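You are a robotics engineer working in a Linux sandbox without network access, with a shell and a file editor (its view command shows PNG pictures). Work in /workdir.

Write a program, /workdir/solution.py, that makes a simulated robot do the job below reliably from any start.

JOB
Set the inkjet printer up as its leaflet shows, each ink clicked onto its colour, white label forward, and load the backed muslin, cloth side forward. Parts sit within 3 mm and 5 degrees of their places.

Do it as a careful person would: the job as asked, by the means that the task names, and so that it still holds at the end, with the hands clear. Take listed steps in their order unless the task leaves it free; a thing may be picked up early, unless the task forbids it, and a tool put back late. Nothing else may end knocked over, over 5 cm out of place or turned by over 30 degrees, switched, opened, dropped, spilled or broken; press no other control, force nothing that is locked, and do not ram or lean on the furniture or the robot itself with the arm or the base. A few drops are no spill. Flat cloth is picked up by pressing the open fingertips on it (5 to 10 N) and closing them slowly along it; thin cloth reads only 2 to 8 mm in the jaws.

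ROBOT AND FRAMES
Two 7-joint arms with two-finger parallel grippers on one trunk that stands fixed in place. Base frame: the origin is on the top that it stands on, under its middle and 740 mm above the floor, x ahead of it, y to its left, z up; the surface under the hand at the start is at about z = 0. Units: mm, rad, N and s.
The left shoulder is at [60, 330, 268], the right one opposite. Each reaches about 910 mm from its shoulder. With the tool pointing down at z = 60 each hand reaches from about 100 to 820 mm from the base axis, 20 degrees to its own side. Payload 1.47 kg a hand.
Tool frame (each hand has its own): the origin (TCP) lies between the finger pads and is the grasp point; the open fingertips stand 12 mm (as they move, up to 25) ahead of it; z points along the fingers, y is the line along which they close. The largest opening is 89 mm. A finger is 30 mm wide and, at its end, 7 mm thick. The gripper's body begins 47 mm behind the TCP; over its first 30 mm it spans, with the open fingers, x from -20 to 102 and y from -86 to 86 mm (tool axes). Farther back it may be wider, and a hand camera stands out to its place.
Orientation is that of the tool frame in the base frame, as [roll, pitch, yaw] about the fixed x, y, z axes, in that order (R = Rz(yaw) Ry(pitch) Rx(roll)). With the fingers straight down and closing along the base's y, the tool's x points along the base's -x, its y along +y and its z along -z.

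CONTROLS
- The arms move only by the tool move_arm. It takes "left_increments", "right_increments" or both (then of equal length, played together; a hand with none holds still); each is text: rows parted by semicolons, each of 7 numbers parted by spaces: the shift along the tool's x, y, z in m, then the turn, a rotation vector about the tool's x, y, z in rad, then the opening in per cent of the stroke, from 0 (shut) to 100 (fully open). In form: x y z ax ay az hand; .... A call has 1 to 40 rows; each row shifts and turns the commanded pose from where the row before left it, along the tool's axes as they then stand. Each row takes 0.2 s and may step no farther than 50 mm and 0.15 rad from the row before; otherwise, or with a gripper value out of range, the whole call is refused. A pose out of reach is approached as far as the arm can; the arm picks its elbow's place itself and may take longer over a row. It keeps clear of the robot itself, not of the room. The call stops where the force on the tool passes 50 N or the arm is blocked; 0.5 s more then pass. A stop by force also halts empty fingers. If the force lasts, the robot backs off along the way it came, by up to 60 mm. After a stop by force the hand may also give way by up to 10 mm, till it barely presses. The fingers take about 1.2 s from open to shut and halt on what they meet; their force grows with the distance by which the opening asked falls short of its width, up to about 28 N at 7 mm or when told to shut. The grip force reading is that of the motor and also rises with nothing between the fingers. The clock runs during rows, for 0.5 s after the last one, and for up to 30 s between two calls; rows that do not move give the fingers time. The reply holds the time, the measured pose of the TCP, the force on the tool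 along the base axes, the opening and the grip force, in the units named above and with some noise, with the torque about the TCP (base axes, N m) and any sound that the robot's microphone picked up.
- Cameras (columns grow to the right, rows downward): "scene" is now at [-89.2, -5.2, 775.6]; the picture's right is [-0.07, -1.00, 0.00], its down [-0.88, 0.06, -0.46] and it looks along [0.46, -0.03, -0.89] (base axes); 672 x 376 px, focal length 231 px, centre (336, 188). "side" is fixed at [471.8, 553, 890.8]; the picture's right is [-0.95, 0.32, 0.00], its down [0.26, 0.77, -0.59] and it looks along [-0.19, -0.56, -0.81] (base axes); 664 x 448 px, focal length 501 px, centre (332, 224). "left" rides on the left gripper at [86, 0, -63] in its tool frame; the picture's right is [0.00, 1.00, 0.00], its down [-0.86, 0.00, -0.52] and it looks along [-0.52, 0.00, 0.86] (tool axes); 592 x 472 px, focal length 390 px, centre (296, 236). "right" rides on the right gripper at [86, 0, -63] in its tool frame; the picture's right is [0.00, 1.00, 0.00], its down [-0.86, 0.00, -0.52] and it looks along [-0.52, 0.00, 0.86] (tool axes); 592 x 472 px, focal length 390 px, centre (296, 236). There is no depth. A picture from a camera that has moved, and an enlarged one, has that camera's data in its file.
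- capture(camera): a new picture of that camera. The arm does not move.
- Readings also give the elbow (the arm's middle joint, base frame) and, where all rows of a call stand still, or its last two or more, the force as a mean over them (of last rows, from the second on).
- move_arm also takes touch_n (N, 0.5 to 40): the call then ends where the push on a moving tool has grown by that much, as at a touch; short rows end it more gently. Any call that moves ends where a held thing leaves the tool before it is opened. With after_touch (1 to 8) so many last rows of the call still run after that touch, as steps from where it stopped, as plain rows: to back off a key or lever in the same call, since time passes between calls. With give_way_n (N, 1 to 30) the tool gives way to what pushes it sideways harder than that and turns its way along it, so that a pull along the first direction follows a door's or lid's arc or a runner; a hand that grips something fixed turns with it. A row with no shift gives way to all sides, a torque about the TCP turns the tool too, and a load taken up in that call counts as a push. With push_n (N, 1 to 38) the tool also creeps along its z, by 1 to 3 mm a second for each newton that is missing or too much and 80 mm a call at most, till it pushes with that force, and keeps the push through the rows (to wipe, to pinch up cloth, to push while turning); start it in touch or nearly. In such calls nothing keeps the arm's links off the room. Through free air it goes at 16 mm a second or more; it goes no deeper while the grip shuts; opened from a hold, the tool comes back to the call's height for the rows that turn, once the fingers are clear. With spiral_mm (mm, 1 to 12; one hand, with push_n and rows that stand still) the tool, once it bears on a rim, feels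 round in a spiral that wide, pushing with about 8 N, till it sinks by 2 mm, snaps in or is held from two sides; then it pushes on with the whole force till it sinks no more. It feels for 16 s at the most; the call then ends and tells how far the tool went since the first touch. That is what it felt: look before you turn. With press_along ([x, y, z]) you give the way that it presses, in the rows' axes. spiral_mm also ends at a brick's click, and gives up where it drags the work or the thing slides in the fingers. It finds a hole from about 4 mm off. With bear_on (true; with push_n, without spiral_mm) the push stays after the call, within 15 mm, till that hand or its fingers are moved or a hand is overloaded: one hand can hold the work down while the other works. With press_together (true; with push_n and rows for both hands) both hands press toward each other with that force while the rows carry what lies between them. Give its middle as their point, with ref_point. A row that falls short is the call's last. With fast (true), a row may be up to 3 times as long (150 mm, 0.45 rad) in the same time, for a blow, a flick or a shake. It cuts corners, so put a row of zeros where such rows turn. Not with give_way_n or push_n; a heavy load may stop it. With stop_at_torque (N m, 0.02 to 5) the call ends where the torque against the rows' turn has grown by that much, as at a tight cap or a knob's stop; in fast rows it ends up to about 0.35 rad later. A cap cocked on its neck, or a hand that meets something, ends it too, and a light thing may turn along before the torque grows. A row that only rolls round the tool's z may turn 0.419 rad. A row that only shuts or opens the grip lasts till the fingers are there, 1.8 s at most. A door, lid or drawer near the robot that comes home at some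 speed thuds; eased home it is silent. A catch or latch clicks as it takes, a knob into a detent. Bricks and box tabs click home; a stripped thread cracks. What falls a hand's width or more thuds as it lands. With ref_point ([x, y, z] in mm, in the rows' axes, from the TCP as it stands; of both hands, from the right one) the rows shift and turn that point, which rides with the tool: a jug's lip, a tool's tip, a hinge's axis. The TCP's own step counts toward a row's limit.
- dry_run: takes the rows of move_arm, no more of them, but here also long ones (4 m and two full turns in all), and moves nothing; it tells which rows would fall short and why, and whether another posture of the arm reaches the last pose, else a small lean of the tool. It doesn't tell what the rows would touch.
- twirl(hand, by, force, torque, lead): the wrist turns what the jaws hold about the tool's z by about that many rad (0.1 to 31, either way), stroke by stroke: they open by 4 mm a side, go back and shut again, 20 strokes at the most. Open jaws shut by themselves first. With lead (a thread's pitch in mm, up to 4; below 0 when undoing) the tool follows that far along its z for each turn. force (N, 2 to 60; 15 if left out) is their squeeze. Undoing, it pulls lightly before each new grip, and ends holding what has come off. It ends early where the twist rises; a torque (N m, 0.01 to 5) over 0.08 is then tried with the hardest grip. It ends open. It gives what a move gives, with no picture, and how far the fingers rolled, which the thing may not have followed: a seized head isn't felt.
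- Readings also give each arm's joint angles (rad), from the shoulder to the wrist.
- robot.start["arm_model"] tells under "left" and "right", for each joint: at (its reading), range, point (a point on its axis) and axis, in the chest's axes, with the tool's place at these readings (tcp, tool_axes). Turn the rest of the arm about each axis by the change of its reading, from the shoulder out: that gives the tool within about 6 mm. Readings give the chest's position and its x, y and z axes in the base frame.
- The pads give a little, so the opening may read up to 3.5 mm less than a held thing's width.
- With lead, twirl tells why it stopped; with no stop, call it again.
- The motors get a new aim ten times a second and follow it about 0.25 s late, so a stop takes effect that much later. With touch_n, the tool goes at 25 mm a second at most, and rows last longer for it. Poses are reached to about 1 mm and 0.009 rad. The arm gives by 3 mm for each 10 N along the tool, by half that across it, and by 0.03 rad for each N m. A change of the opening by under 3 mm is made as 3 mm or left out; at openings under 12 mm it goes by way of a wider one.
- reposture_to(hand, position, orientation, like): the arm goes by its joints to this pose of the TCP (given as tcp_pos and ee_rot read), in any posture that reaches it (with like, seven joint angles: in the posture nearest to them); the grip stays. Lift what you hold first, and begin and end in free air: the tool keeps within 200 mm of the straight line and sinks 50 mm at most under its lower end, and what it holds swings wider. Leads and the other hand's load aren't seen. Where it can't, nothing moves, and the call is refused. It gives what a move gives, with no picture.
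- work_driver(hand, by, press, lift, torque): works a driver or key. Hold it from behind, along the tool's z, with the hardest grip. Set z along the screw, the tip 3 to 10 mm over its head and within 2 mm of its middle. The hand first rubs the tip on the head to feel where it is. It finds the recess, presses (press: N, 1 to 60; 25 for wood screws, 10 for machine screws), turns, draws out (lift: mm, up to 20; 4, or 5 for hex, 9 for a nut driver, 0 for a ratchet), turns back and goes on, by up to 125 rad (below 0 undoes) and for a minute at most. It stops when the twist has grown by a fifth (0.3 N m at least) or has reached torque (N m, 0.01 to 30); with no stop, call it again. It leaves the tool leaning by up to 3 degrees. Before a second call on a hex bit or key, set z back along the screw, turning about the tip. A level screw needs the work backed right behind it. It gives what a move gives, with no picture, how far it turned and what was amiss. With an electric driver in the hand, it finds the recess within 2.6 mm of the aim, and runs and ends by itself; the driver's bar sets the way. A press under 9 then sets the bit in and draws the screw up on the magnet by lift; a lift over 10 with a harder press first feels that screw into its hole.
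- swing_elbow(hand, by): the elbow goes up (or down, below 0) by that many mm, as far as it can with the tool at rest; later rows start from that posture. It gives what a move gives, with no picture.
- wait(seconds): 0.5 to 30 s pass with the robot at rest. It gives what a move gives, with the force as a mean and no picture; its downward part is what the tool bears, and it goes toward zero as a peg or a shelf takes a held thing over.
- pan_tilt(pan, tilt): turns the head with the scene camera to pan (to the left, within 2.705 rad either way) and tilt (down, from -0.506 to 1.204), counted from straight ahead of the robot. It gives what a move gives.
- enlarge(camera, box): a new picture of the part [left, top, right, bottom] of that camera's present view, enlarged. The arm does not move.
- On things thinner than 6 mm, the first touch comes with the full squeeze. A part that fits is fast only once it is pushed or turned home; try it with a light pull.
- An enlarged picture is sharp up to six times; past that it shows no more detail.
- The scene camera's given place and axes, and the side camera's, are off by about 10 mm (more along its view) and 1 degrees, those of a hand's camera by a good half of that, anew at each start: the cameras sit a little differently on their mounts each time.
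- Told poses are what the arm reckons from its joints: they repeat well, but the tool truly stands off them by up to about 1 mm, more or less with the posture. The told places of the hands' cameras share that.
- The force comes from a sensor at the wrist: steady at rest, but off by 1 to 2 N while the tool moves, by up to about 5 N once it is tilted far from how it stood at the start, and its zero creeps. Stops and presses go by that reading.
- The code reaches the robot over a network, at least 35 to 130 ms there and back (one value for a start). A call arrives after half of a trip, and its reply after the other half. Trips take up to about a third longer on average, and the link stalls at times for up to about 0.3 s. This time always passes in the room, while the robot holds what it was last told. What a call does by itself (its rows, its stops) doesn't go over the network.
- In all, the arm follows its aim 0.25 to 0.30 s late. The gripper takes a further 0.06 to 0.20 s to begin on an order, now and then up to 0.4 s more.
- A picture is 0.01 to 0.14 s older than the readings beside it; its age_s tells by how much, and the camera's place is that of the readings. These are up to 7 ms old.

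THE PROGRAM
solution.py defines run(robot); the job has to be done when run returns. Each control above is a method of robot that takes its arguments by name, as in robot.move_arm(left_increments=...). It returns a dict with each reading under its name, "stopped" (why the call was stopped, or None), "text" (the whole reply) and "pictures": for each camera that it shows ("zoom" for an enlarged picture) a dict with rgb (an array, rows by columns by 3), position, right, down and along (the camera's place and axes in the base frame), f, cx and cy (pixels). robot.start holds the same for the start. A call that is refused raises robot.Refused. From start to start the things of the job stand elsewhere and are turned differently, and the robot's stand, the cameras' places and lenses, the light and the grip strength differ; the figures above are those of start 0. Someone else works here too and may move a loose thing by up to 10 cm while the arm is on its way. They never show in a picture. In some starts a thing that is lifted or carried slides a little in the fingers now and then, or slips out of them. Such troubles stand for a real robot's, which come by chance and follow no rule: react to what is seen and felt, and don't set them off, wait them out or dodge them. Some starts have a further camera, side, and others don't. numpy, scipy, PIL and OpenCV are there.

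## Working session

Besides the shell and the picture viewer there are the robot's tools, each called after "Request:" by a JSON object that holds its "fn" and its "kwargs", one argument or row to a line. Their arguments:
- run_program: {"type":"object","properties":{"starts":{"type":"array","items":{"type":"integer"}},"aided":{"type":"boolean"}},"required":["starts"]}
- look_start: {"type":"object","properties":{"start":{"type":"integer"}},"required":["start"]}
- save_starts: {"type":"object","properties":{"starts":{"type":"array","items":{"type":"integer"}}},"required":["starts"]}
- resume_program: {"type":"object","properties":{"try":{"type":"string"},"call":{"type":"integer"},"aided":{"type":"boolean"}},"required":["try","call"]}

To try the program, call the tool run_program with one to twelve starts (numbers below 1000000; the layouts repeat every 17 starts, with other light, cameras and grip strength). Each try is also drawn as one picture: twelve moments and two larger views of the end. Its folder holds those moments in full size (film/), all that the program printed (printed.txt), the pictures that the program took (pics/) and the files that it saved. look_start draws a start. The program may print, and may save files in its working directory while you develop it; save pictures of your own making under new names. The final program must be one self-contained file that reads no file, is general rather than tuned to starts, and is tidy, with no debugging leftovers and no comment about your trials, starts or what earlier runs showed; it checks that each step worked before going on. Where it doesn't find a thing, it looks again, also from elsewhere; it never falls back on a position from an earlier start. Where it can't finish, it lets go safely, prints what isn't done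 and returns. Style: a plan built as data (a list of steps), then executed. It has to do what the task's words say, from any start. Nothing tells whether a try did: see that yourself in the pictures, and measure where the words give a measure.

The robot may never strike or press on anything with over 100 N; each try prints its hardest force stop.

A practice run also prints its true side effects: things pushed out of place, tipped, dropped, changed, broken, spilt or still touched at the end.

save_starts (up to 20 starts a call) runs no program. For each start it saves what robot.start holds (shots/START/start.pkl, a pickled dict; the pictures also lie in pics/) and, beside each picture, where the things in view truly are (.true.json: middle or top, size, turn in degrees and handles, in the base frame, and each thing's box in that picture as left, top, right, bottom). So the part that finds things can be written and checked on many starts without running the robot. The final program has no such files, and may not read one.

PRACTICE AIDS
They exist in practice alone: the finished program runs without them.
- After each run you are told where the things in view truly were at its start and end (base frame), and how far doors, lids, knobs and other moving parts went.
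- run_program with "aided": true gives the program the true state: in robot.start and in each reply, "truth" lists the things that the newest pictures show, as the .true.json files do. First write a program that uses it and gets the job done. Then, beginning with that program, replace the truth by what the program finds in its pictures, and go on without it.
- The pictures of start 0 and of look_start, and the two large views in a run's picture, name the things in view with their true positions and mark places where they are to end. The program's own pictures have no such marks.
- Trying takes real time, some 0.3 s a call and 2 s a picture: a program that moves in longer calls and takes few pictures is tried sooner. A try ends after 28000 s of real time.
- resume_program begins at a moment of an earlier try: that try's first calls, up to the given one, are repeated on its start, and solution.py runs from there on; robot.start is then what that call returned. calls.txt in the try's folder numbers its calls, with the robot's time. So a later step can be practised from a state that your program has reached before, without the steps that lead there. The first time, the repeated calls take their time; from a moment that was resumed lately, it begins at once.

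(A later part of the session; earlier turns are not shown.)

```bash
cd /workdir; ls; ls dev runs; head -c 6000 runs/008_start2/printed.txt
```

```text
dev
pics
runs
shots
solution.py
start0
view
dev:
__pycache__
m1.pkl
m1.py
m2.pkl
m2.py
m3.pkl
m3.py
m4.py
m5.py
mos.py
tools.py
x0.py
x1.py

runs:
002_start2
003_start2
004_start2
005_start2
006_start2
007_start2
008_start2
   touch [280.5, 13.6, 110.8] F [0.0, 0.1, 1.2] T [-0.02, 0.0, 0.01] gap 0.0 22.4 {'stopped': "stopped in row 7 (right hand): the force on the tool changed by as much as was asked; the commanded pose now lies on the row's line, as far along as the tool got", 'time_s': 243.9, 'stopped in row 7 (right hand)': "the force on the tool changed by as much as was asked; the commanded pose now lies on the row's line, as far along as the tool got"}
   push_n 10 [281.0, 14.3, 111.0] F [-0.9, -0.1, 9.3] T [-0.06, 0.05, 0.01] gap 0.0 22.9 {'stopped': None, 'time_s': 245.3}
   push_n 20 [280.9, 15.6, 110.4] F [0.0, -0.3, 16.8] T [-0.09, 0.01, 0.01] gap 0.0 23.1 {'stopped': None, 'time_s': 246.8}
   push_n 28 [280.5, 14.2, 107.5] F [2.4, 1.1, 18.1] T [0.09, -0.11, 0.02] gap 0.0 21.5 {'stopped': None, 'time_s': 248.2, 'heard': 'snap'}
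   roller [341.7, -24.4, 99.3] F [-0.2, -0.5, 2.8] T [-0.06, 0.02, 0.01] gap 0.0 22.8 {'stopped': "stopped in row 11 (right hand): the force on the tool changed by as much as was asked; the commanded pose now lies on the row's line, as far along as the tool got", 'time_s': 253.3, 'stopped in row 11 (right hand)': "the force on the tool changed by as much as was asked; the commanded pose now lies on the row's line, as far along as the tool got"}
   push_n 38 [345.3, -24.1, 99.0] F [-5.3, -7.9, 38.1] T [-0.24, 0.19, -0.16] gap 0.0 21.7 {'stopped': None, 'time_s': 254.8}
   pad [291.2, -101.6, 102.4] F [0.0, 0.2, 0.4] T [-0.01, -0.03, 0.0] gap 0.0 22.4 {'stopped': "stopped in row 10 (right hand): the force on the tool changed by as much as was asked; the commanded pose now lies on the row's line, as far along as the tool got", 'time_s': 259.8, 'stopped in row 10 (right hand)': "the force on the tool changed by as much as was asked; the commanded pose now lies on the row's line, as far along as the tool got"}
   push_n 38 [292.0, -101.2, 102.2] F [-3.8, -4.0, 34.4] T [-0.12, 0.21, -0.01] gap 0.0 22.0 {'stopped': None, 'time_s': 261.2}
   head [284.9, -30.7, 80.6] F [-0.5, 0.0, 1.3] T [-0.08, -0.02, 0.02] gap 0.0 21.8 {'stopped': "stopped in row 15 (right hand): the force on the tool changed by as much as was asked; the commanded pose now lies on the row's line, as far along as the tool got", 'time_s': 267.9, 'stopped in row 15 (right hand)': "the force on the tool changed by as much as was asked; the commanded pose now lies on the row's line, as far along as the tool got"}
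   push_n 38 [285.2, -31.0, 80.3] F [-3.5, -6.0, 35.2] T [-0.23, 0.27, 0.03] gap 0.0 21.6 {'stopped': None, 'time_s': 269.4}
go right [ 220 -490  400] err [-0.2  0.2  0.1] [ 0.29 -0.29 -1.6 ] None dq [ 0.03 -0.   -0.01  0.   -0.01  0.    0.02] [-0.79 -0.8  -0.    2.19  0.    1.75  0.  ] 277.1
go left [282 272 230] err [-0.4  0.   0. ] [3.03 1.54 0.25] None dq [-0.02  0.    0.01 -0.    0.01  0.   -0.01] [ 0.25 -0.9   0.    2.73  0.    1.31 -1.33] 279.6
   at [282.5, 272.2, 36.8] F [0.4, 0.2, -0.2] T [-0.03, 0.06, 0.02] gap 23.9 0.0 {'stopped': None, 'time_s': 284.3}
   grip [282.4, 272.3, 36.7] F [0.4, 0.0, -0.4] T [-0.06, 0.0, 0.04] gap 14.0 28.3 {'stopped': None, 'time_s': 285.6}
   lift [280.6, 271.8, 229.4] F [0.3, 0.0, -1.6] T [-0.01, 0.03, 0.0] gap 14.0 27.7 {'stopped': None, 'time_s': 287.2}
go left [303.68 -28.71 230.  ] err [0.22 0.21 0.3 ] [-2.05  0.41 -5.8 ] None dq [-0.04 -0.    0.04  0.    0.01 -0.   -0.01] [ 0.97 -0.12  0.    2.16 -0.    1.09 -0.5 ] 289.9
   hover [304.1, -28.8, 154.5] F [0.2, 0.1, -1.5] T [-0.03, 0.02, 0.01] gap 14.0 27.9 {'stopped': None, 'time_s': 291.7}
   down tip z 95.5 [304.4, -28.8, 120.4] F [-0.1, 0.3, 0.3] T [-0.19, 0.08, -0.03] gap 14.0 28.0 {'stopped': "stopped in row 10 (left hand): the force on the tool changed by as much as was asked; the commanded pose now lies on the row's line, as far along as the tool got", 'time_s': 294.7, 'stopped in row 10 (left hand)': "the force on the tool changed by as much as was asked; the commanded pose now lies on the row's line, as far along as the tool got"}
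   cover [303.7, -28.9, 132.9] F [0.1, 0.6, 0.7] T [-0.04, 0.04, 0.01] gap 0.0 19.9 {'stopped': "stopped in row 9 (left hand): the force on the tool changed by as much as was asked; the commanded pose now lies on the row's line, as far along as the tool got", 'time_s': 300.4, 'stopped in row 9 (left hand)': "the force on the tool changed by as much as was asked; the commanded pose now lies on the row's line, as far along as the tool got"}
   push_n 30 [303.8, -29.3, 132.7] F [-2.0, 2.3, 25.1] T [0.11, 0.11, 0.02] gap 0.0 21.7 {'stopped': None, 'time_s': 301.8}
go left [443.06 158.02 215.51] err [-0.96 -0.92  0.09] [-3.62 -1.31 -2.54] None dq [ 0.05 -0.   -0.05  0.    0.   -0.01 -0.  ] [ 0.66  0.08 -0.01  2.01 -0.42  1.4  -0.8 ] 305.3
   at [443.5, 218.8, 111.7] F [-0.1, 0.6, -0.3] T [-0.06, -0.02, 0.0] gap 18.1 0.2 {'stopped': None, 'time_s': 312.8}
   grip [443.4, 218.6, 111.6] F [-0.2, 0.6, -0.3] T [-0.06, -0.04, 0.0] gap 4.1 25.9 {'stopped': None, 'time_s': 314.1}
   lift [443.7, 219.2, 301.3] F [-0.3, 0.8, -0.7] T [-0.11, -0.05, -0.01] gap 4.1 25.8 {'stopped': None, 'time_s': 316.9}
go left [409.04 -69.94 270.59] err [ 0.46  0.94 -0.09] [-3.87  2.77 -2.01] None dq [-0.02 -0.01  0.03  0.01 -0.01 -0.    0.01] [ 1.    0.65 -0.03  1.01 -0.24  1.94 -0.55] 319.7
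   down -27.1 [409.2, -69.6, 173.5] F [0.5, 0.8, 0.2] T [0.01, -0.02, 0.03] gap 4.1 26.0 {'stopped': "stopped in row 16 (left hand): the force on the tool changed by as much as was asked; the commanded pose now lies on the row's line, as far along as the tool got", 'time_s': 325.3, 'stopped in row 16 (left hand)': "the force on the tool changed by as much as was asked; the commanded pose now lies on the row's line, as far along as the tool got"}
   supp top [404.4, -18.5, 196.8] F [0.1, 0.4, 0.6] T [-0.03, 0.02, 0.01] gap 0.0 22.6 {'stopped': "stopped in row 11 (left hand): the force on the tool changed by as much as was asked; the commanded pose now lies on the row's line, as far along as the tool got", 'time_s': 335.5,
```

```bash
cd /workdir; cat dev/x1.py; cat dev/tools.py
```

```text
from x0 import *
def skew(v): return np.array([[0,-v[2],v[1]],[v[2],0,-v[0]],[-v[1],v[0],0]])
class Kin:
    def __init__(s,start,h):
        m=start['arm_model'][h]; c=np.array(start['chest position'])
        s.at=np.array(m['at']); s.lo,s.hi=np.array(m['range']).T
        s.pt=np.array(m['point'])+c; s.ax=np.array(m['axis']); s.ax/=np.linalg.norm(s.ax,axis=1)[:,None]
        s.tcp=np.array(m['tcp'])+c; s.R=Rot.from_matrix(np.array(m['tool_axes']).T).as_matrix()
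        s.K=[skew(a) for a in s.ax]; s.K2=[k@k for k in s.K]
    def fk(s,q):
        R=np.eye(3);t=np.zeros(3);P=[];A=[]
        for i in range(7):
            P.append(R@s.pt[i]+t);A.append(R@s.ax[i])
            d=q[i]-s.at[i]; Ri=np.eye(3)+math.sin(d)*s.K[i]+(1-math.cos(d))*s.K2[i]
            t=t+R@(s.pt[i]-Ri@s.pt[i]); R=R@Ri
        return R@s.tcp+t,R@s.R,np.array(P),np.array(A)
    def ik(s,p,R,q0,pref=None,it=60):
        q=np.array(q0,float)
        for k in range(it):
            pp,RR,P,A=s.fk(q)
            e=np.r_[(p-pp)/300,Rot.from_matrix(R@RR.T).as_rotvec()]
            J=np.vstack([np.cross(A,pp-P).T/300,A.T])
            Ji=J.T@np.linalg.inv(J@J.T+1e-3*np.eye(6))
            dq=Ji@e
            if pref is not None and k<it-10: dq+=(np.eye(7)-Ji@J)@(0.3*np.array([0,0,-q[2],0,-q[4]*.3,0,0]))
            m=np.abs(dq).max()
            if m>0.4: dq*=0.4/m
            q=np.clip(q+dq,s.lo+.03,s.hi-.03)
            if m<1e-4: break
        return q,np.linalg.norm(e)
    def best(s,p,R):
        sg=s.ax[0][2]; az=math.atan2(p[1]-s.pt[0][1],p[0]-s.pt[0][0]); out=[]
        for q7 in(-2.2,0,2.2):
          for da in (0,-.8,.8):
            q,e=s.ik(p,R,[sg*(az+da),-.2,0,1.9,0,1.4,q7],pref=1)
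            if e<3e-3: out.append((abs(q[2])+.3*abs(q[4])+2*np.maximum(0,.3-np.minimum(q-s.lo,s.hi-q)).sum(),tuple(q)))
        return np.array(min(out)[1]) if out else None
class Y(X):
    def __init__(s,robot):
        super().__init__(robot); s.k={h:Kin(robot.start,h) for h in('left','right')}
    def go(s,h,p,R):
        q=s.k[h].best(np.array(p,float),R)
        if q is None: print('no ik',p); return False
        try:
            s.last=s.r.reposture_to(hand=h,position=[float(v) for v in p],orientation=[float(v) for v in Rot.from_matrix(R).as_euler('xyz')],like=[float(v) for v in q])
        except s.r.Refused as e:
            print('refused',p,q,e); return False
        p1,R1=s.pose(h)
        print('go',h,np.array(p),'err',p1-p,Rot.from_matrix(R1@R.T).as_rotvec()*1000,s.last['stopped'],'dq',np.array(s.last[h+'_joint angles'])-q,q,s.last['time_s'])
        return True
    def snap(s,h,name,box=None):
        o=s.r.capture(camera=h) if box is None else s.r.enlarge(camera=h,box=[int(b) for b in box])
        pic=dict(list(o['pictures'].values())[0]); pic['hand']=h; pic['name']=name; pic['truth']=o.get('truth')
        pic['poses']={a:s.pose(a) for a in('left','right')}; pic['gaps']={a:s.last[a+'_finger_gap'] for a in('left','right')}
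        cv2.imwrite(name+'.png',pic['rgb'][...,::-1]); pickle.dump(pic,open(name+'.pkl','wb'))
        return pic
def tip(g): return 12+math.sqrt(55**2-(35.465-(88.8-g)/2)**2)-42.04
class Z(Y):
    def show(s,h,tag=''):
        o=s.last; extra={k:v for k,v in o.items() if not k.startswith(('left','right','chest','head')) and k not in('text','pictures','truth')}
        print('  ',tag,o[h+'_tcp_pos'],'F',o[h+'_contact_force'],'T',o[h+'_torque'],'gap',o[h+'_finger_gap'],o[h+'_grip_force'],extra)
    def mv(s,h,p=None,R=None,gap=None,dz=None,step=45,**kw):
        import io,contextlib
        p0,R0=s.pose(h)
        if p is None: p=p0+[0,0,dz or 0]
        with contextlib.redirect_stdout(io.StringIO()): s.move(h,p,R,None if gap is None else gap/.888,step=step,**kw)
    def setgap(s,h,g):
        s.grip[h]=g/.888; s.last=s.r.move_arm(**{h+'_increments':'0 0 0 0 0 0 %.1f'%s.grip[h]})
    def pick(s,h,xy,ztip,R,w,op=12):
        s.go(h,[*xy,230],R); s.setgap(h,w+op); s.mv(h,[*xy,ztip+tip(w)+20],R); s.mv(h,[*xy,ztip+tip(w)],R,touch_n=8); s.show(h,'at')
        s.setgap(h,0); s.show(h,'grip'); s.mv(h,[*xy,230],R); s.show(h,'lift')
    def put(s,h,xy,zt,R,w,f=8,zfrom=130):
        s.go(h,[*xy,230],R); s.mv(h,[*xy,zfrom+tip(w)],R); s.show(h,'hover'); s.snap(h,'hov%d'%len(s.log)); s.log.append(0)
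        s.mv(h,[*xy,zt+tip(w)],R,touch_n=f,step=4); s.show(h,'down tip z %.1f'%(s.pose(h)[0][2]-tip(w)))
    def press(s,h,xy,zfrom,zt,R,f=30):
        s.mv(h,[*s.pose(h)[0][:2],zfrom+30+24],R); s.setgap(h,0); s.mv(h,[*xy,zfrom+24.2],R)
        s.mv(h,[*xy,zt+24.2],R,touch_n=3,step=3); s.show(h,'touch tip z %.1f'%(s.pose(h)[0][2]-24.2))
        for i in range(14):
            s.last=s.r.move_arm(**{h+'_increments':'0 0 0.001 0 0 0 0'}); s.show(h,'push tip z %.1f'%(s.pose(h)[0][2]-24.2))
            if s.last[h+'_contact_force'][2]>f: break
        s.mv(h,[*xy,230],R)
import numpy as np, pickle, cv2, math, glob, os
from scipy.spatial.transform import Rotation as Rot
from scipy.optimize import least_squares
from scipy import ndimage as ndi
np.set_printoptions(suppress=True,precision=2,linewidth=200)
def rz(a): return Rot.from_euler('z',a).as_matrix()
def T(p=(0,0,0),R=np.eye(3)):
    M=np.eye(4);M[:3,:3]=R;M[:3,3]=p;return M
def D(v): return T(v[:3],Rot.from_rotvec(np.array(v[3:6])/1000).as_matrix())
def camT(pic,he=np.zeros(6)):
    R=np.array([pic['right'],pic['down'],pic['along']]).T
    return T(pic['position'],Rot.from_matrix(R).as_matrix())@D(he)
def proj(pic,C,P,k1=0,fs=1):
    q=(P-C[:3,3])@C[:3,:3]; n=q[:,:2]/q[:,2:]
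    n=n*(1+k1*(n**2).sum(1,keepdims=True))
    return n*pic['f']*fs+[pic['cx']-.5,pic['cy']-.5]
def ortho(pic,C,F,z,ext,res,grid=10,gain=1):
    xs=np.arange(ext[0],ext[1],1/res);ys=np.arange(ext[3],ext[2],-1/res)
    X,Y=np.meshgrid(xs,ys);P=np.c_[X.ravel(),Y.ravel(),np.full(X.size,z)]@F[:3,:3].T+F[:3,3]
    uv=proj(pic,C,P).reshape(*X.shape,2).astype(np.float32)
    im=cv2.remap(pic['rgb'],uv[...,0],uv[...,1],cv2.INTER_CUBIC)
    if gain!=1: im=(255*(im/255.)**(1/gain)).astype(np.uint8)
    im=np.ascontiguousarray(im[...,::-1])
    if grid:
        for x in range(int(math.ceil(ext[0]/grid))*grid,int(ext[1]),grid):
            u=int(round((x-ext[0])*res))
            for y in range(int(math.ceil(ext[2]/grid))*grid,int(ext[3]),grid):
                v=int(round((ext[3]-y)*res)); cv2.circle(im,(u,v),1,(0,255,0),-1)
            if x%(2*grid)==0: cv2.putText(im,str(x),(u-10,12),0,.4,(0,255,255),1)
        for y in range(int(math.ceil(ext[2]/grid))*grid,int(ext[3]),grid):
            cv2.putText(im,str(y),(0,int((ext[3]-y)*res)+4),0,.4,(0,255,255),1)
    return im
def load(pat): return [pickle.load(open(f,'rb')) for f in sorted(glob.glob(pat))]
def box_edges(lo,hi,which='tvb'):
    (x0,y0,z0),(x1,y1,z1)=lo,hi;c=[(x0,y0),(x1,y0),(x1,y1),(x0,y1)];E=[]
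    for i in range(4):
        a,b=c[i],c[(i+1)%4]
        if 't' in which:E.append([(*a,z1),(*b,z1)])
        if 'b' in which:E.append([(*a,z0),(*b,z0)])
        if 'v' in which:E.append([(*a,z0),(*a,z1)])
    return E
def rect(x0,x1,y0,y1,z): return box_edges((x0,y0,z),(x1,y1,z),'t')
def hidden(P,eye,boxes,eps=.25):
    if not len(boxes): return np.zeros(len(P),bool)
    B=np.array(boxes,float);d=eye-P;d[np.abs(d)<1e-9]=1e-9
    t0=(B[None,:,0]+eps-P[:,None])/d[:,None];t1=(B[None,:,1]-eps-P[:,None])/d[:,None]
    a=np.minimum(t0,t1).max(2);b=np.maximum(t0,t1).min(2)
    return ((a<b)&(b>0)&(a<1)).any(1)
def dimfit(pics,model,dims,free,F0,he,pose_free=(0,1,5),he_free=True,ranges=(8,5,3,2,2),perview=0,k1_free=False,draw=None,spacing=3):
    names=list(free);dims=dict(dims)
    x=np.r_[np.zeros(6),he,0,0,[dims[n] for n in names],np.zeros(6*len(pics))]
    x0=x.copy()
    sig=np.r_[[1e3 if i in pose_free else 1e-4 for i in range(6)],[50 if he_free else 1e-4]*6,[50 if k1_free else 1e-4]*2,[5]*len(names),np.tile([.3,.3,.3,1,1,1],len(pics))*(perview or 1e-4)]
    act=np.where(sig>1e-3)[0]
    E,_=model(dims);E=np.array(E,float)
    idx=[];ts=[]
    for i,(a,b) in enumerate(E):
        n=max(2,int(np.linalg.norm(b-a)/spacing));idx+=[i]*n;ts+=list(.08+.84*(np.arange(n)+.5)/n)
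    idx=np.array(idx);ts=np.array(ts)[:,None]
    def geo(x):
        d=dict(dims);d.update(zip(names,x[14:]));E,B=model(d);E=np.array(E,float)
        F=F0@D(x[:6]);P=E[idx,0]*(1-ts)+E[idx,1]*ts;Q=P+(E[idx,1]-E[idx,0])*.01
        Cs=[camT(p,x[6:12])@D(x[14+len(names)+6*k:][:6]) for k,p in enumerate(pics)]
        return F,P,Q,B,Cs
    w=lambda F,P:P@F[:3,:3].T+F[:3,3]
    ims=[cv2.GaussianBlur(p["rgb"].astype(np.float32)/100,(0,0),.7) for p in pics]
    for rng in ranges:
        F,P,Q,B,Cs=geo(x);obs=[]
        for p,C,im in zip(pics,Cs,ims):
            eye=(np.linalg.inv(F)@C)[:3,3]
            u=proj(p,C,w(F,P),x[12]/1000,1+x[13]/1000);t=proj(p,C,w(F,Q),x[12]/1000,1+x[13]/1000)-u;t/=np.linalg.norm(t,axis=1)[:,None];n=t[:,::-1]*[1,-1]
            ok=~hidden(P,eye,B)&(u>10).all(1)&(u<np.array(im.shape[1::-1])-10).all(1)
            s=np.arange(-rng-1,rng+1.01,.25)
            prof=0
            for a in(-2,-1,0,1,2):
                g=(u[:,None]+n[:,None]*s[None,:,None]+a*t[:,None]).astype(np.float32)
                prof=prof+cv2.remap(im,g[...,0],g[...,1],cv2.INTER_CUBIC)/5
            G=np.linalg.norm(prof[:,4:]-prof[:,:-4],axis=2);s=s[2:-2]
            pk=(G[:,1:-1]>G[:,:-2])&(G[:,1:-1]>=G[:,2:])&(G[:,1:-1]>.035)
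            sc=np.where(pk,np.sqrt(G[:,1:-1])*np.exp(-.5*(s[1:-1]/(rng*.6))**2),0);j=sc.argmax(1)+1;ok&=sc.max(1)>0
            r=np.arange(len(j));a,b,c=G[r,j-1],G[r,j],G[r,j+1];off=s[j]+.25*np.clip(.5*(a-c)/np.minimum(a-2*b+c,-1e-6),-1,1)
            obs.append((ok,(u+n*off[:,None])[ok],n[ok]))
        def res(y,prior=True):
            xx=x.copy();xx[act]=y;F,P,Q,B,Cs=geo(xx);W=w(F,P)
            r=[((proj(p,C,W[ok],xx[12]/1000,1+xx[13]/1000)-m)*n).sum(1) for p,C,(ok,m,n) in zip(pics,Cs,obs)]
            return np.r_[np.concatenate(r),((xx-x0)/sig)[act]] if prior else r
        o=least_squares(res,x[act],loss='cauchy',f_scale=max(.3,rng/6),max_nfev=8);x[act]=o.x
    r=res(x[act],False);F,P,Q,B,Cs=geo(x)
    sd=np.zeros(len(x));sd[act]=np.sqrt(np.diag(np.linalg.inv(o.jac.T@o.jac)))
    print('med res',np.array([np.median(np.abs(a)) if len(a) else 0 for a in r]));print('pose',F[:3,3],np.degrees(Rot.from_matrix(F[:3,:3]).as_euler('xyz')),'he',x[6:12],'k1,f',x[12:14])
    print({n:(round(float(v),2),round(float(s),2)) for n,v,s in zip(names,x[14:],sd[14:])})
    if perview: print(x[14+len(names):].reshape(-1,6))
    dims.update(zip(names,x[14:]))
    if draw:
        out=[]
        for k in draw:
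            im=cv2.resize((255*(pics[k]['rgb'][...,::-1]/255.)**.7).astype(np.uint8),None,fx=1.6,fy=1.6,interpolation=cv2.INTER_CUBIC)
            eye=(np.linalg.inv(F)@Cs[k])[:3,3]
            for u in proj(pics[k],Cs[k],w(F,P[~hidden(P,eye,B)])): cv2.circle(im,tuple(int(round(v*16)) for v in (u+.5)*1.6-.5),16,(0,255,0),-1,cv2.LINE_AA,4)
            out.append(im)
        cv2.imwrite('/workdir/view/m.png',np.hstack(out))
    return F,x[6:12],dims
```

```bash
cd /workdir; cat dev/x0.py; cat dev/mos.py; cat solution.py
```

```text
import numpy as np, pickle, cv2, math, time
from scipy.spatial.transform import Rotation as Rot
np.set_printoptions(suppress=True,precision=2,linewidth=200)
def rz(a): return Rot.from_euler('z',a).as_matrix()
def ry(a): return Rot.from_euler('y',a).as_matrix()
def rx(a): return Rot.from_euler('x',a).as_matrix()
DOWN=np.diag([-1.,1.,-1.])
CAM=np.array([86,0,-63.])
class X:
    def __init__(s,robot):
        s.r=robot; s.last=robot.start; s.grip={'left':100,'right':100}; s.log=[]
    def pose(s,h):
        return np.array(s.last[h+'_tcp_pos']),Rot.from_euler('xyz',s.last[h+'_ee_rot']).as_matrix()
    def move(s,h,p,R=None,grip=None,step=45,**kw):
        p0,R0=s.pose(h)
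        if R is None: R=R0
        if grip is not None: s.grip[h]=grip
        p=np.array(p,float)
        rv=Rot.from_matrix(R0.T@R).as_rotvec()
        n=int(max(1,np.ceil(np.linalg.norm(p-p0)/step),np.ceil(np.linalg.norm(rv)/0.14)))
        rows=[];Rc=R0
        for i in range(n):
            d=Rc.T@(p-p0)/n/1000
            rows.append(' '.join('%.6f'%v for v in [*d,*(rv/n),s.grip[h]]))
            Rc=Rc@Rot.from_rotvec(rv/n).as_matrix()
        s.last=s.r.move_arm(**{h+'_increments':';'.join(rows)},**kw)
        p1,R1=s.pose(h)
        print('move',h,p,'err',p1-p,Rot.from_matrix(R1@R.T).as_rotvec()*1000,s.last['stopped'],list(s.last.get('pictures',{})),s.last[h+'_joint angles'],s.last[h+'_contact_force'],s.last[h+'_finger_gap'],s.last['time_s'])
        return s.last
    def campose(s,h,target,dist,yaw,tilt):
        # camera looks at target from dist; tilt: view leans from vertical toward heading yaw
        R=rz(yaw)@ry(-(tilt-math.radians(31.1)))@DOWN
        along=R@np.array([-0.5165,0,0.8563])
        c=np.array(target)-along*dist
        return c-R@CAM,R
    def snap(s,h,name,box=None):
        o=s.r.capture(camera=h) if box is None else s.r.enlarge(camera=h,box=box)
        pic=list(o['pictures'].values())[0]
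        s.log.append((name,pic,o.get('truth')))
        cv2.imwrite(name+'.png',pic['rgb'][...,::-1])
        pickle.dump(s.log,open('log.pkl','wb'))
        return o
import sys
from PIL import Image
def mos(files,cols,out,scale=1.0,rot=0):
    ims=[Image.open(f).convert('RGB') for f in files]
    ims=[im.rotate(rot,expand=True).resize((int(im.width*scale),int(im.height*scale)),Image.LANCZOS) for im in ims]
    w=max(i.width for i in ims);h=max(i.height for i in ims)
    m=Image.new('RGB',(w*cols,h*((len(ims)+cols-1)//cols)))
    for k,im in enumerate(ims): m.paste(im,((k%cols)*w,(k//cols)*h))
    m.save(out)
if __name__=='__main__':
    mos(sys.argv[4:],int(sys.argv[1]),'/workdir/view/m.png',float(sys.argv[2]),int(sys.argv[3]))
import sys; sys.path.insert(0,'/workdir/dev')
from x1 import *
def run(robot):
    if 'arm_model' not in robot.start: robot.start['arm_model']=pickle.load(open('/workdir/shots/2/start.pkl','rb'))['arm_model']
    x=Z(robot); a=math.radians(-84.58); P=lambda u,v:(rz(a)@[u,v,0])[:2]+[320.6,-27.1]; r=math.radians
    h='right'; x.grip[h]=0;R=rz(a+r(-90))@DOWN
    def push(h,f,n=4,g=0,**kw):
        x.last=robot.move_arm(**{h+'_increments':';'.join(['0 0 0 0 0 0 %f'%g]*n)},push_n=f,**kw); x.show(h,'push_n %d'%f)
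    x.mv(h,[*P(-44,-36),130],R); x.mv(h,[*P(-44,-36),100],R,touch_n=3,step=4); x.show(h,'touch')
    for f in (10,20,28,33,38):
        push(h,f,give_way_n=1)
        if 'heard' in x.last: break
    x.mv(h,dz=60)
    for nm,u,v,z in(('roller',0,22,75),('pad',72,-36,78),('head',0,-36,59)):
        x.mv(h,[*P(u,v),135],R); x.mv(h,[*P(u,v),z+18],R,touch_n=3,step=4); x.show(h,nm); push(h,38,give_way_n=1); x.mv(h,dz=70)
    x.mv(h,dz=60)
    def view(h,name,t,d,yaw,tilt,zoom=1):
        p,R=x.campose(h,t,d,r(yaw),r(tilt))
        if x.go(h,p,R):
            x.snap(h,name,None if zoom==1 else [296-296/zoom,236-236/zoom,296+296/zoom,236+236/zoom])
    x.setgap(h,88.8)
    x.go('right',[220,-490,400],rz(r(135))@DOWN)
    h='left'
    x.pick(h,(282,272),12,rz(r(-91+180))@DOWN,12); R=rz(a+math.pi)@DOWN
    x.put(h,P(0,-17),90,R,12); x.setgap(h,25); x.mv(h,dz=40); x.setgap(h,0); x.mv(h,dz=-40,touch_n=3,step=4); x.show(h,'cover'); push(h,30,give_way_n=1); x.mv(h,dz=100)
    R=rz(r(89))@ry(r(-30))@DOWN; c=np.array([445.,269,0])+rz(r(89))@[-42,0,96]-R[:,2]*18
    x.go(h,c-R[:,2]*120,R); x.setgap(h,18); x.mv(h,c,R,touch_n=6); x.show(h,'at'); x.setgap(h,0); x.show(h,'grip'); x.mv(h,dz=40,step=10); x.mv(h,dz=150); x.show(h,'lift')
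    R2=rz(a+math.pi)@ry(r(-30))@DOWN; c2=np.array([*P(0,84),0])+rz(a+math.pi)@[-42,0,96-6+95]-R2[:,2]*18
    x.go(h,c2+[0,0,70],R2); x.mv(h,c2+[0,0,25],R2)
    x.mv(h,c2+[0,0,-50],R2,touch_n=8,step=4); x.show(h,'down %.1f'%(x.pose(h)[0][2]-c2[2]))
    x.setgap(h,16); x.mv(h,x.pose(h)[0]-R2[:,2]*80); R=rz(a+math.pi/2)@DOWN; x.mv(h,[*P(0,84),230],R); x.setgap(h,0); x.mv(h,dz=-50,touch_n=3,step=4); x.show(h,'supp top')
    for f in (10,20,30,38): push(h,f,give_way_n=1)
    x.mv(h,dz=60)
    R=rz(r(89))@DOWN
    x.go(h,[400,270,230],R); x.setgap(h,16); x.mv(h,[400,270,138+24.3],R); x.setgap(h,0); x.show(h,'grip'); x.mv(h,dz=190);R=rz(a+math.pi)@DOWN
    x.go(h,[*P(0,64),350],R); x.mv(h,[*P(0,64),95+132+24+15],R); x.snap(h,'sheet_own')
    view('right','sheet',[*P(0,64),160],330,a*57.3+90,65,1.5)
    x.mv(h,[*P(0,64),95+132+24-70],R,touch_n=3,step=3); x.show(h,'down %.1f'%(x.pose(h)[0][2]-95-132-24.3)); x.setgap(h,10); x.mv(h,dz=60); x.snap('right','sheet2',[98,58,494,374]);x.snap(h,'sheet_own2')
```

```bash
cd /workdir; tail -c 3500 runs/008_start2/printed.txt | cut -c1-260; ls runs/008_start2 runs/008_start2/pics | head -60; ls shots/0 shots/0/pics; cat shots/0/pics/*scene*.true.json | head -c 5000
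```

```text
'time_s': 300.4, 'stopped in row 9 (left hand)': "the force on the tool changed by as much as was asked; the commanded pose now lies on the row's line, as far along as the tool got"}
   push_n 30 [303.8, -29.3, 132.7] F [-2.0, 2.3, 25.1] T [0.11, 0.11, 0.02] gap 0.0 21.7 {'stopped': None, 'time_s': 301.8}
go left [443.06 158.02 215.51] err [-0.96 -0.92  0.09] [-3.62 -1.31 -2.54] None dq [ 0.05 -0.   -0.05  0.    0.   -0.01 -0.  ] [ 0.66  0.08 -0.01  2.01 -0.42  1.4  -0.8 ] 305.3
   at [443.5, 218.8, 111.7] F [-0.1, 0.6, -0.3] T [-0.06, -0.02, 0.0] gap 18.1 0.2 {'stopped': None, 'time_s': 312.8}
   grip [443.4, 218.6, 111.6] F [-0.2, 0.6, -0.3] T [-0.06, -0.04, 0.0] gap 4.1 25.9 {'stopped': None, 'time_s': 314.1}
   lift [443.7, 219.2, 301.3] F [-0.3, 0.8, -0.7] T [-0.11, -0.05, -0.01] gap 4.1 25.8 {'stopped': None, 'time_s': 316.9}
go left [409.04 -69.94 270.59] err [ 0.46  0.94 -0.09] [-3.87  2.77 -2.01] None dq [-0.02 -0.01  0.03  0.01 -0.01 -0.    0.01] [ 1.    0.65 -0.03  1.01 -0.24  1.94 -0.55] 319.7
   down -27.1 [409.2, -69.6, 173.5] F [0.5, 0.8, 0.2] T [0.01, -0.02, 0.03] gap 4.1 26.0 {'stopped': "stopped in row 16 (left hand): the force on the tool changed by as much as was asked; the commanded pose now lies on the row's line, as far along as the tool 
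   supp top [404.4, -18.5, 196.8] F [0.1, 0.4, 0.6] T [-0.03, 0.02, 0.01] gap 0.0 22.6 {'stopped': "stopped in row 11 (left hand): the force on the tool changed by as much as was asked; the commanded pose now lies on the row's line, as far along as the tool go
   push_n 10 [405.5, -18.3, 196.8] F [-0.1, 1.8, 10.4] T [-0.01, 0.05, 0.02] gap 0.0 22.2 {'stopped': None, 'time_s': 336.9}
   push_n 20 [406.8, -17.8, 196.8] F [0.1, 1.2, 19.7] T [0.03, 0.08, 0.05] gap 0.0 22.1 {'stopped': None, 'time_s': 338.4}
   push_n 30 [407.3, -17.6, 196.8] F [-1.3, 1.3, 29.6] T [0.03, 0.09, 0.08] gap 0.0 22.3 {'stopped': None, 'time_s': 339.8}
   push_n 38 [406.9, -17.7, 196.7] F [-0.9, 0.5, 37.6] T [0.0, 0.06, 0.02] gap 0.0 22.0 {'stopped': None, 'time_s': 341.3}
go left [400 270 230] err [-0.2  0.9 -0.4] [4.01 0.53 3.25] None dq [ 0.01 -0.   -0.01  0.   -0.01 -0.    0.01] [ 0.17 -0.42  0.    2.45  0.    1.12 -1.41] 344.3
   grip [399.4, 270.4, 162.2] F [-1.4, 0.7, 0.6] T [-0.07, 0.22, -0.02] gap 1.5 23.7 {'stopped': None, 'time_s': 347.9}
go left [384.31 -21.05 350.  ] err [-0.11  1.05  0.7 ] [1.95 0.59 0.2 ] None dq [-0.09 -0.    0.09 -0.   -0.    0.    0.  ] [ 0.83  0.   -0.    1.69 -0.    1.45 -0.65] 352.1
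go right [192.61 -39.22 295.15] err [-0.01  0.32 -0.25] [-3.03  0.38  0.1 ] None dq [-0.02  0.    0.02  0.    0.01 -0.01 -0.01] [ 1.4  -0.7   0.11  2.57 -0.55  1.21 -1.57] 357.5
   down -44.7 [384.8, -22.4, 206.6] F [-0.1, 0.5, 0.5] T [-0.12, -0.01, 0.01] gap 1.3 23.3 {'stopped': "stopped in row 23 (left hand): the force on the tool changed by as much as was asked; the commanded pose now lies on the row's line, as far along as the too
runs/008_start2:
calls.txt
film
film.png
hov0.pkl
hov0.png
pics
printed.txt
sheet.pkl
sheet.png
sheet2.pkl
sheet2.png
sheet_own.pkl
sheet_own.png
sheet_own2.pkl
sheet_own2.png
solution.py

runs/008_start2/pics:
255_left.json
255_left.png
293_left.json
293_left.png
295_zoom.json
295_zoom.png
299_zoom.json
299_zoom.png
300_left.json
300_left.png
shots/0:
pics
start.pkl

shots/0/pics:
000_left.json
000_left.png
000_left.true.json
000_right.json
000_right.png
000_right.true.json
000_scene.json
000_scene.png
000_scene.true.json
000_side.json
000_side.png
000_side.true.json
{"time_s": 0.0, "things": [{"name": "inkjet printer", "centre": [305.0, -24.0, 48.0], "size": [290.0, 195.0, 95.0], "yaw": 2.0, "tilt": 0, "foot_top_z": [0.0, 95.0], "box": [300, 142, 365, 229]}, {"name": "feed roller", "centre": [436.0, -333.0, 22.0], "size": [212.0, 23.0, 23.0], "yaw": -95.0, "tilt": 9, "foot_top_z": [9.0, 35.0], "box": [378, 150, 432, 156]}, {"name": "waste ink pad", "centre": [154.0, -418.0, 22.0], "size": [36.0, 46.0, 44.0], "yaw": -153.0, "tilt": 0, "foot_top_z": [0.0, 44.0]}, {"name": "print head", "centre": [371.0, -287.0, 17.0], "size": [111.0, 49.0, 22.0], "yaw": -95.0, "tilt": 0, "foot_top_z": [6.0, 28.0], "box": [382, 161, 413, 175]}, {"name": "printer cover", "centre": [282.0, 264.0, 16.0], "size": [227.0, 137.0, 19.0], "yaw": -91.0, "tilt": 0, "foot_top_z":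 [6.0, 25.0], "box": [217, 182, 284, 219]}, {"name": "sheet support", "centre": [445.0, 261.0, 59.0], "size": [120.0, 4.0, 105.0], "yaw": -91.0, "tilt": 0, "foot_top_z": [6.0, 111.0], "box": [232, 146, 270, 161]}, {"name": "backed muslin sheet", "centre": [397.0, 262.0, 80.0], "size": [105.0, 1.0, 148.0], "yaw": -91.0, "tilt": 2, "foot_top_z": [6.0, 154.0], "box": [226, 149, 268, 171]}, {"name": "black ink cartridge", "centre": [306.0, -252.0, 26.0], "size": [14.0, 42.0, 40.0], "yaw": -95.0, "tilt": 0, "foot_top_z": [6.0, 46.0], "box": [388, 175, 395, 190]}, {"name": "grey ink cartridge", "centre": [239.0, -246.0, 26.0], "size": [14.0, 42.0, 40.0], "yaw": -95.0, "tilt": 0, "foot_top_z": [6.0, 46.0], "box": [390, 191, 397, 206]}, {"name": "blue ink cartridge", "centre": [291.0, -282.0, 13.0], "size": [14.0, 42.0, 40.0], "yaw": 62.0, "tilt": 90, "foot_top_z": [6.0, 21.0], "box": [393, 180, 406, 194]}, {"name": "pink ink cartridge", "centre": [254.0, -473.0, 7.0], "size": [14.0, 42.0, 40.0], "yaw": -66.0, "tilt": 90, "foot_top_z": [0.0, 15.0]}, {"name": "yellow ink cartridge", "centre": [294.0, -391.0, 26.0], "size": [14.0, 42.0, 40.0], "yaw": -95.0, "tilt": 0, "foot_top_z": [6.0, 46.0], "box": [424, 175, 432, 190]}, {"name": "red ink cartridge", "centre": [222.0, -373.0, 13.0], "size": [14.0, 42.0, 40.0], "yaw": 95.0, "tilt": 90, "foot_top_z": [6.0, 21.0], "box": [420, 194, 435, 210]}, {"name": "green t-shirt", "centre": [326.0, -612.0, 32.0], "corners": [[227.0, -683.0, 4.0], [275.0, -713.0, 4.0], [444.0, -564.0, 8.0], [370.0, -513.0, 2.0]], "top_z": 111.0, "own_corners": [[331.0, -691.0, 1.0], [322.0, -619.0, 1.0], [424.0, -562.0, 1.0], [249.0, -667.0, 1.0]], "lies_open": 0.2, "neck": [348.0, -528.0, 5.0]}]}
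```

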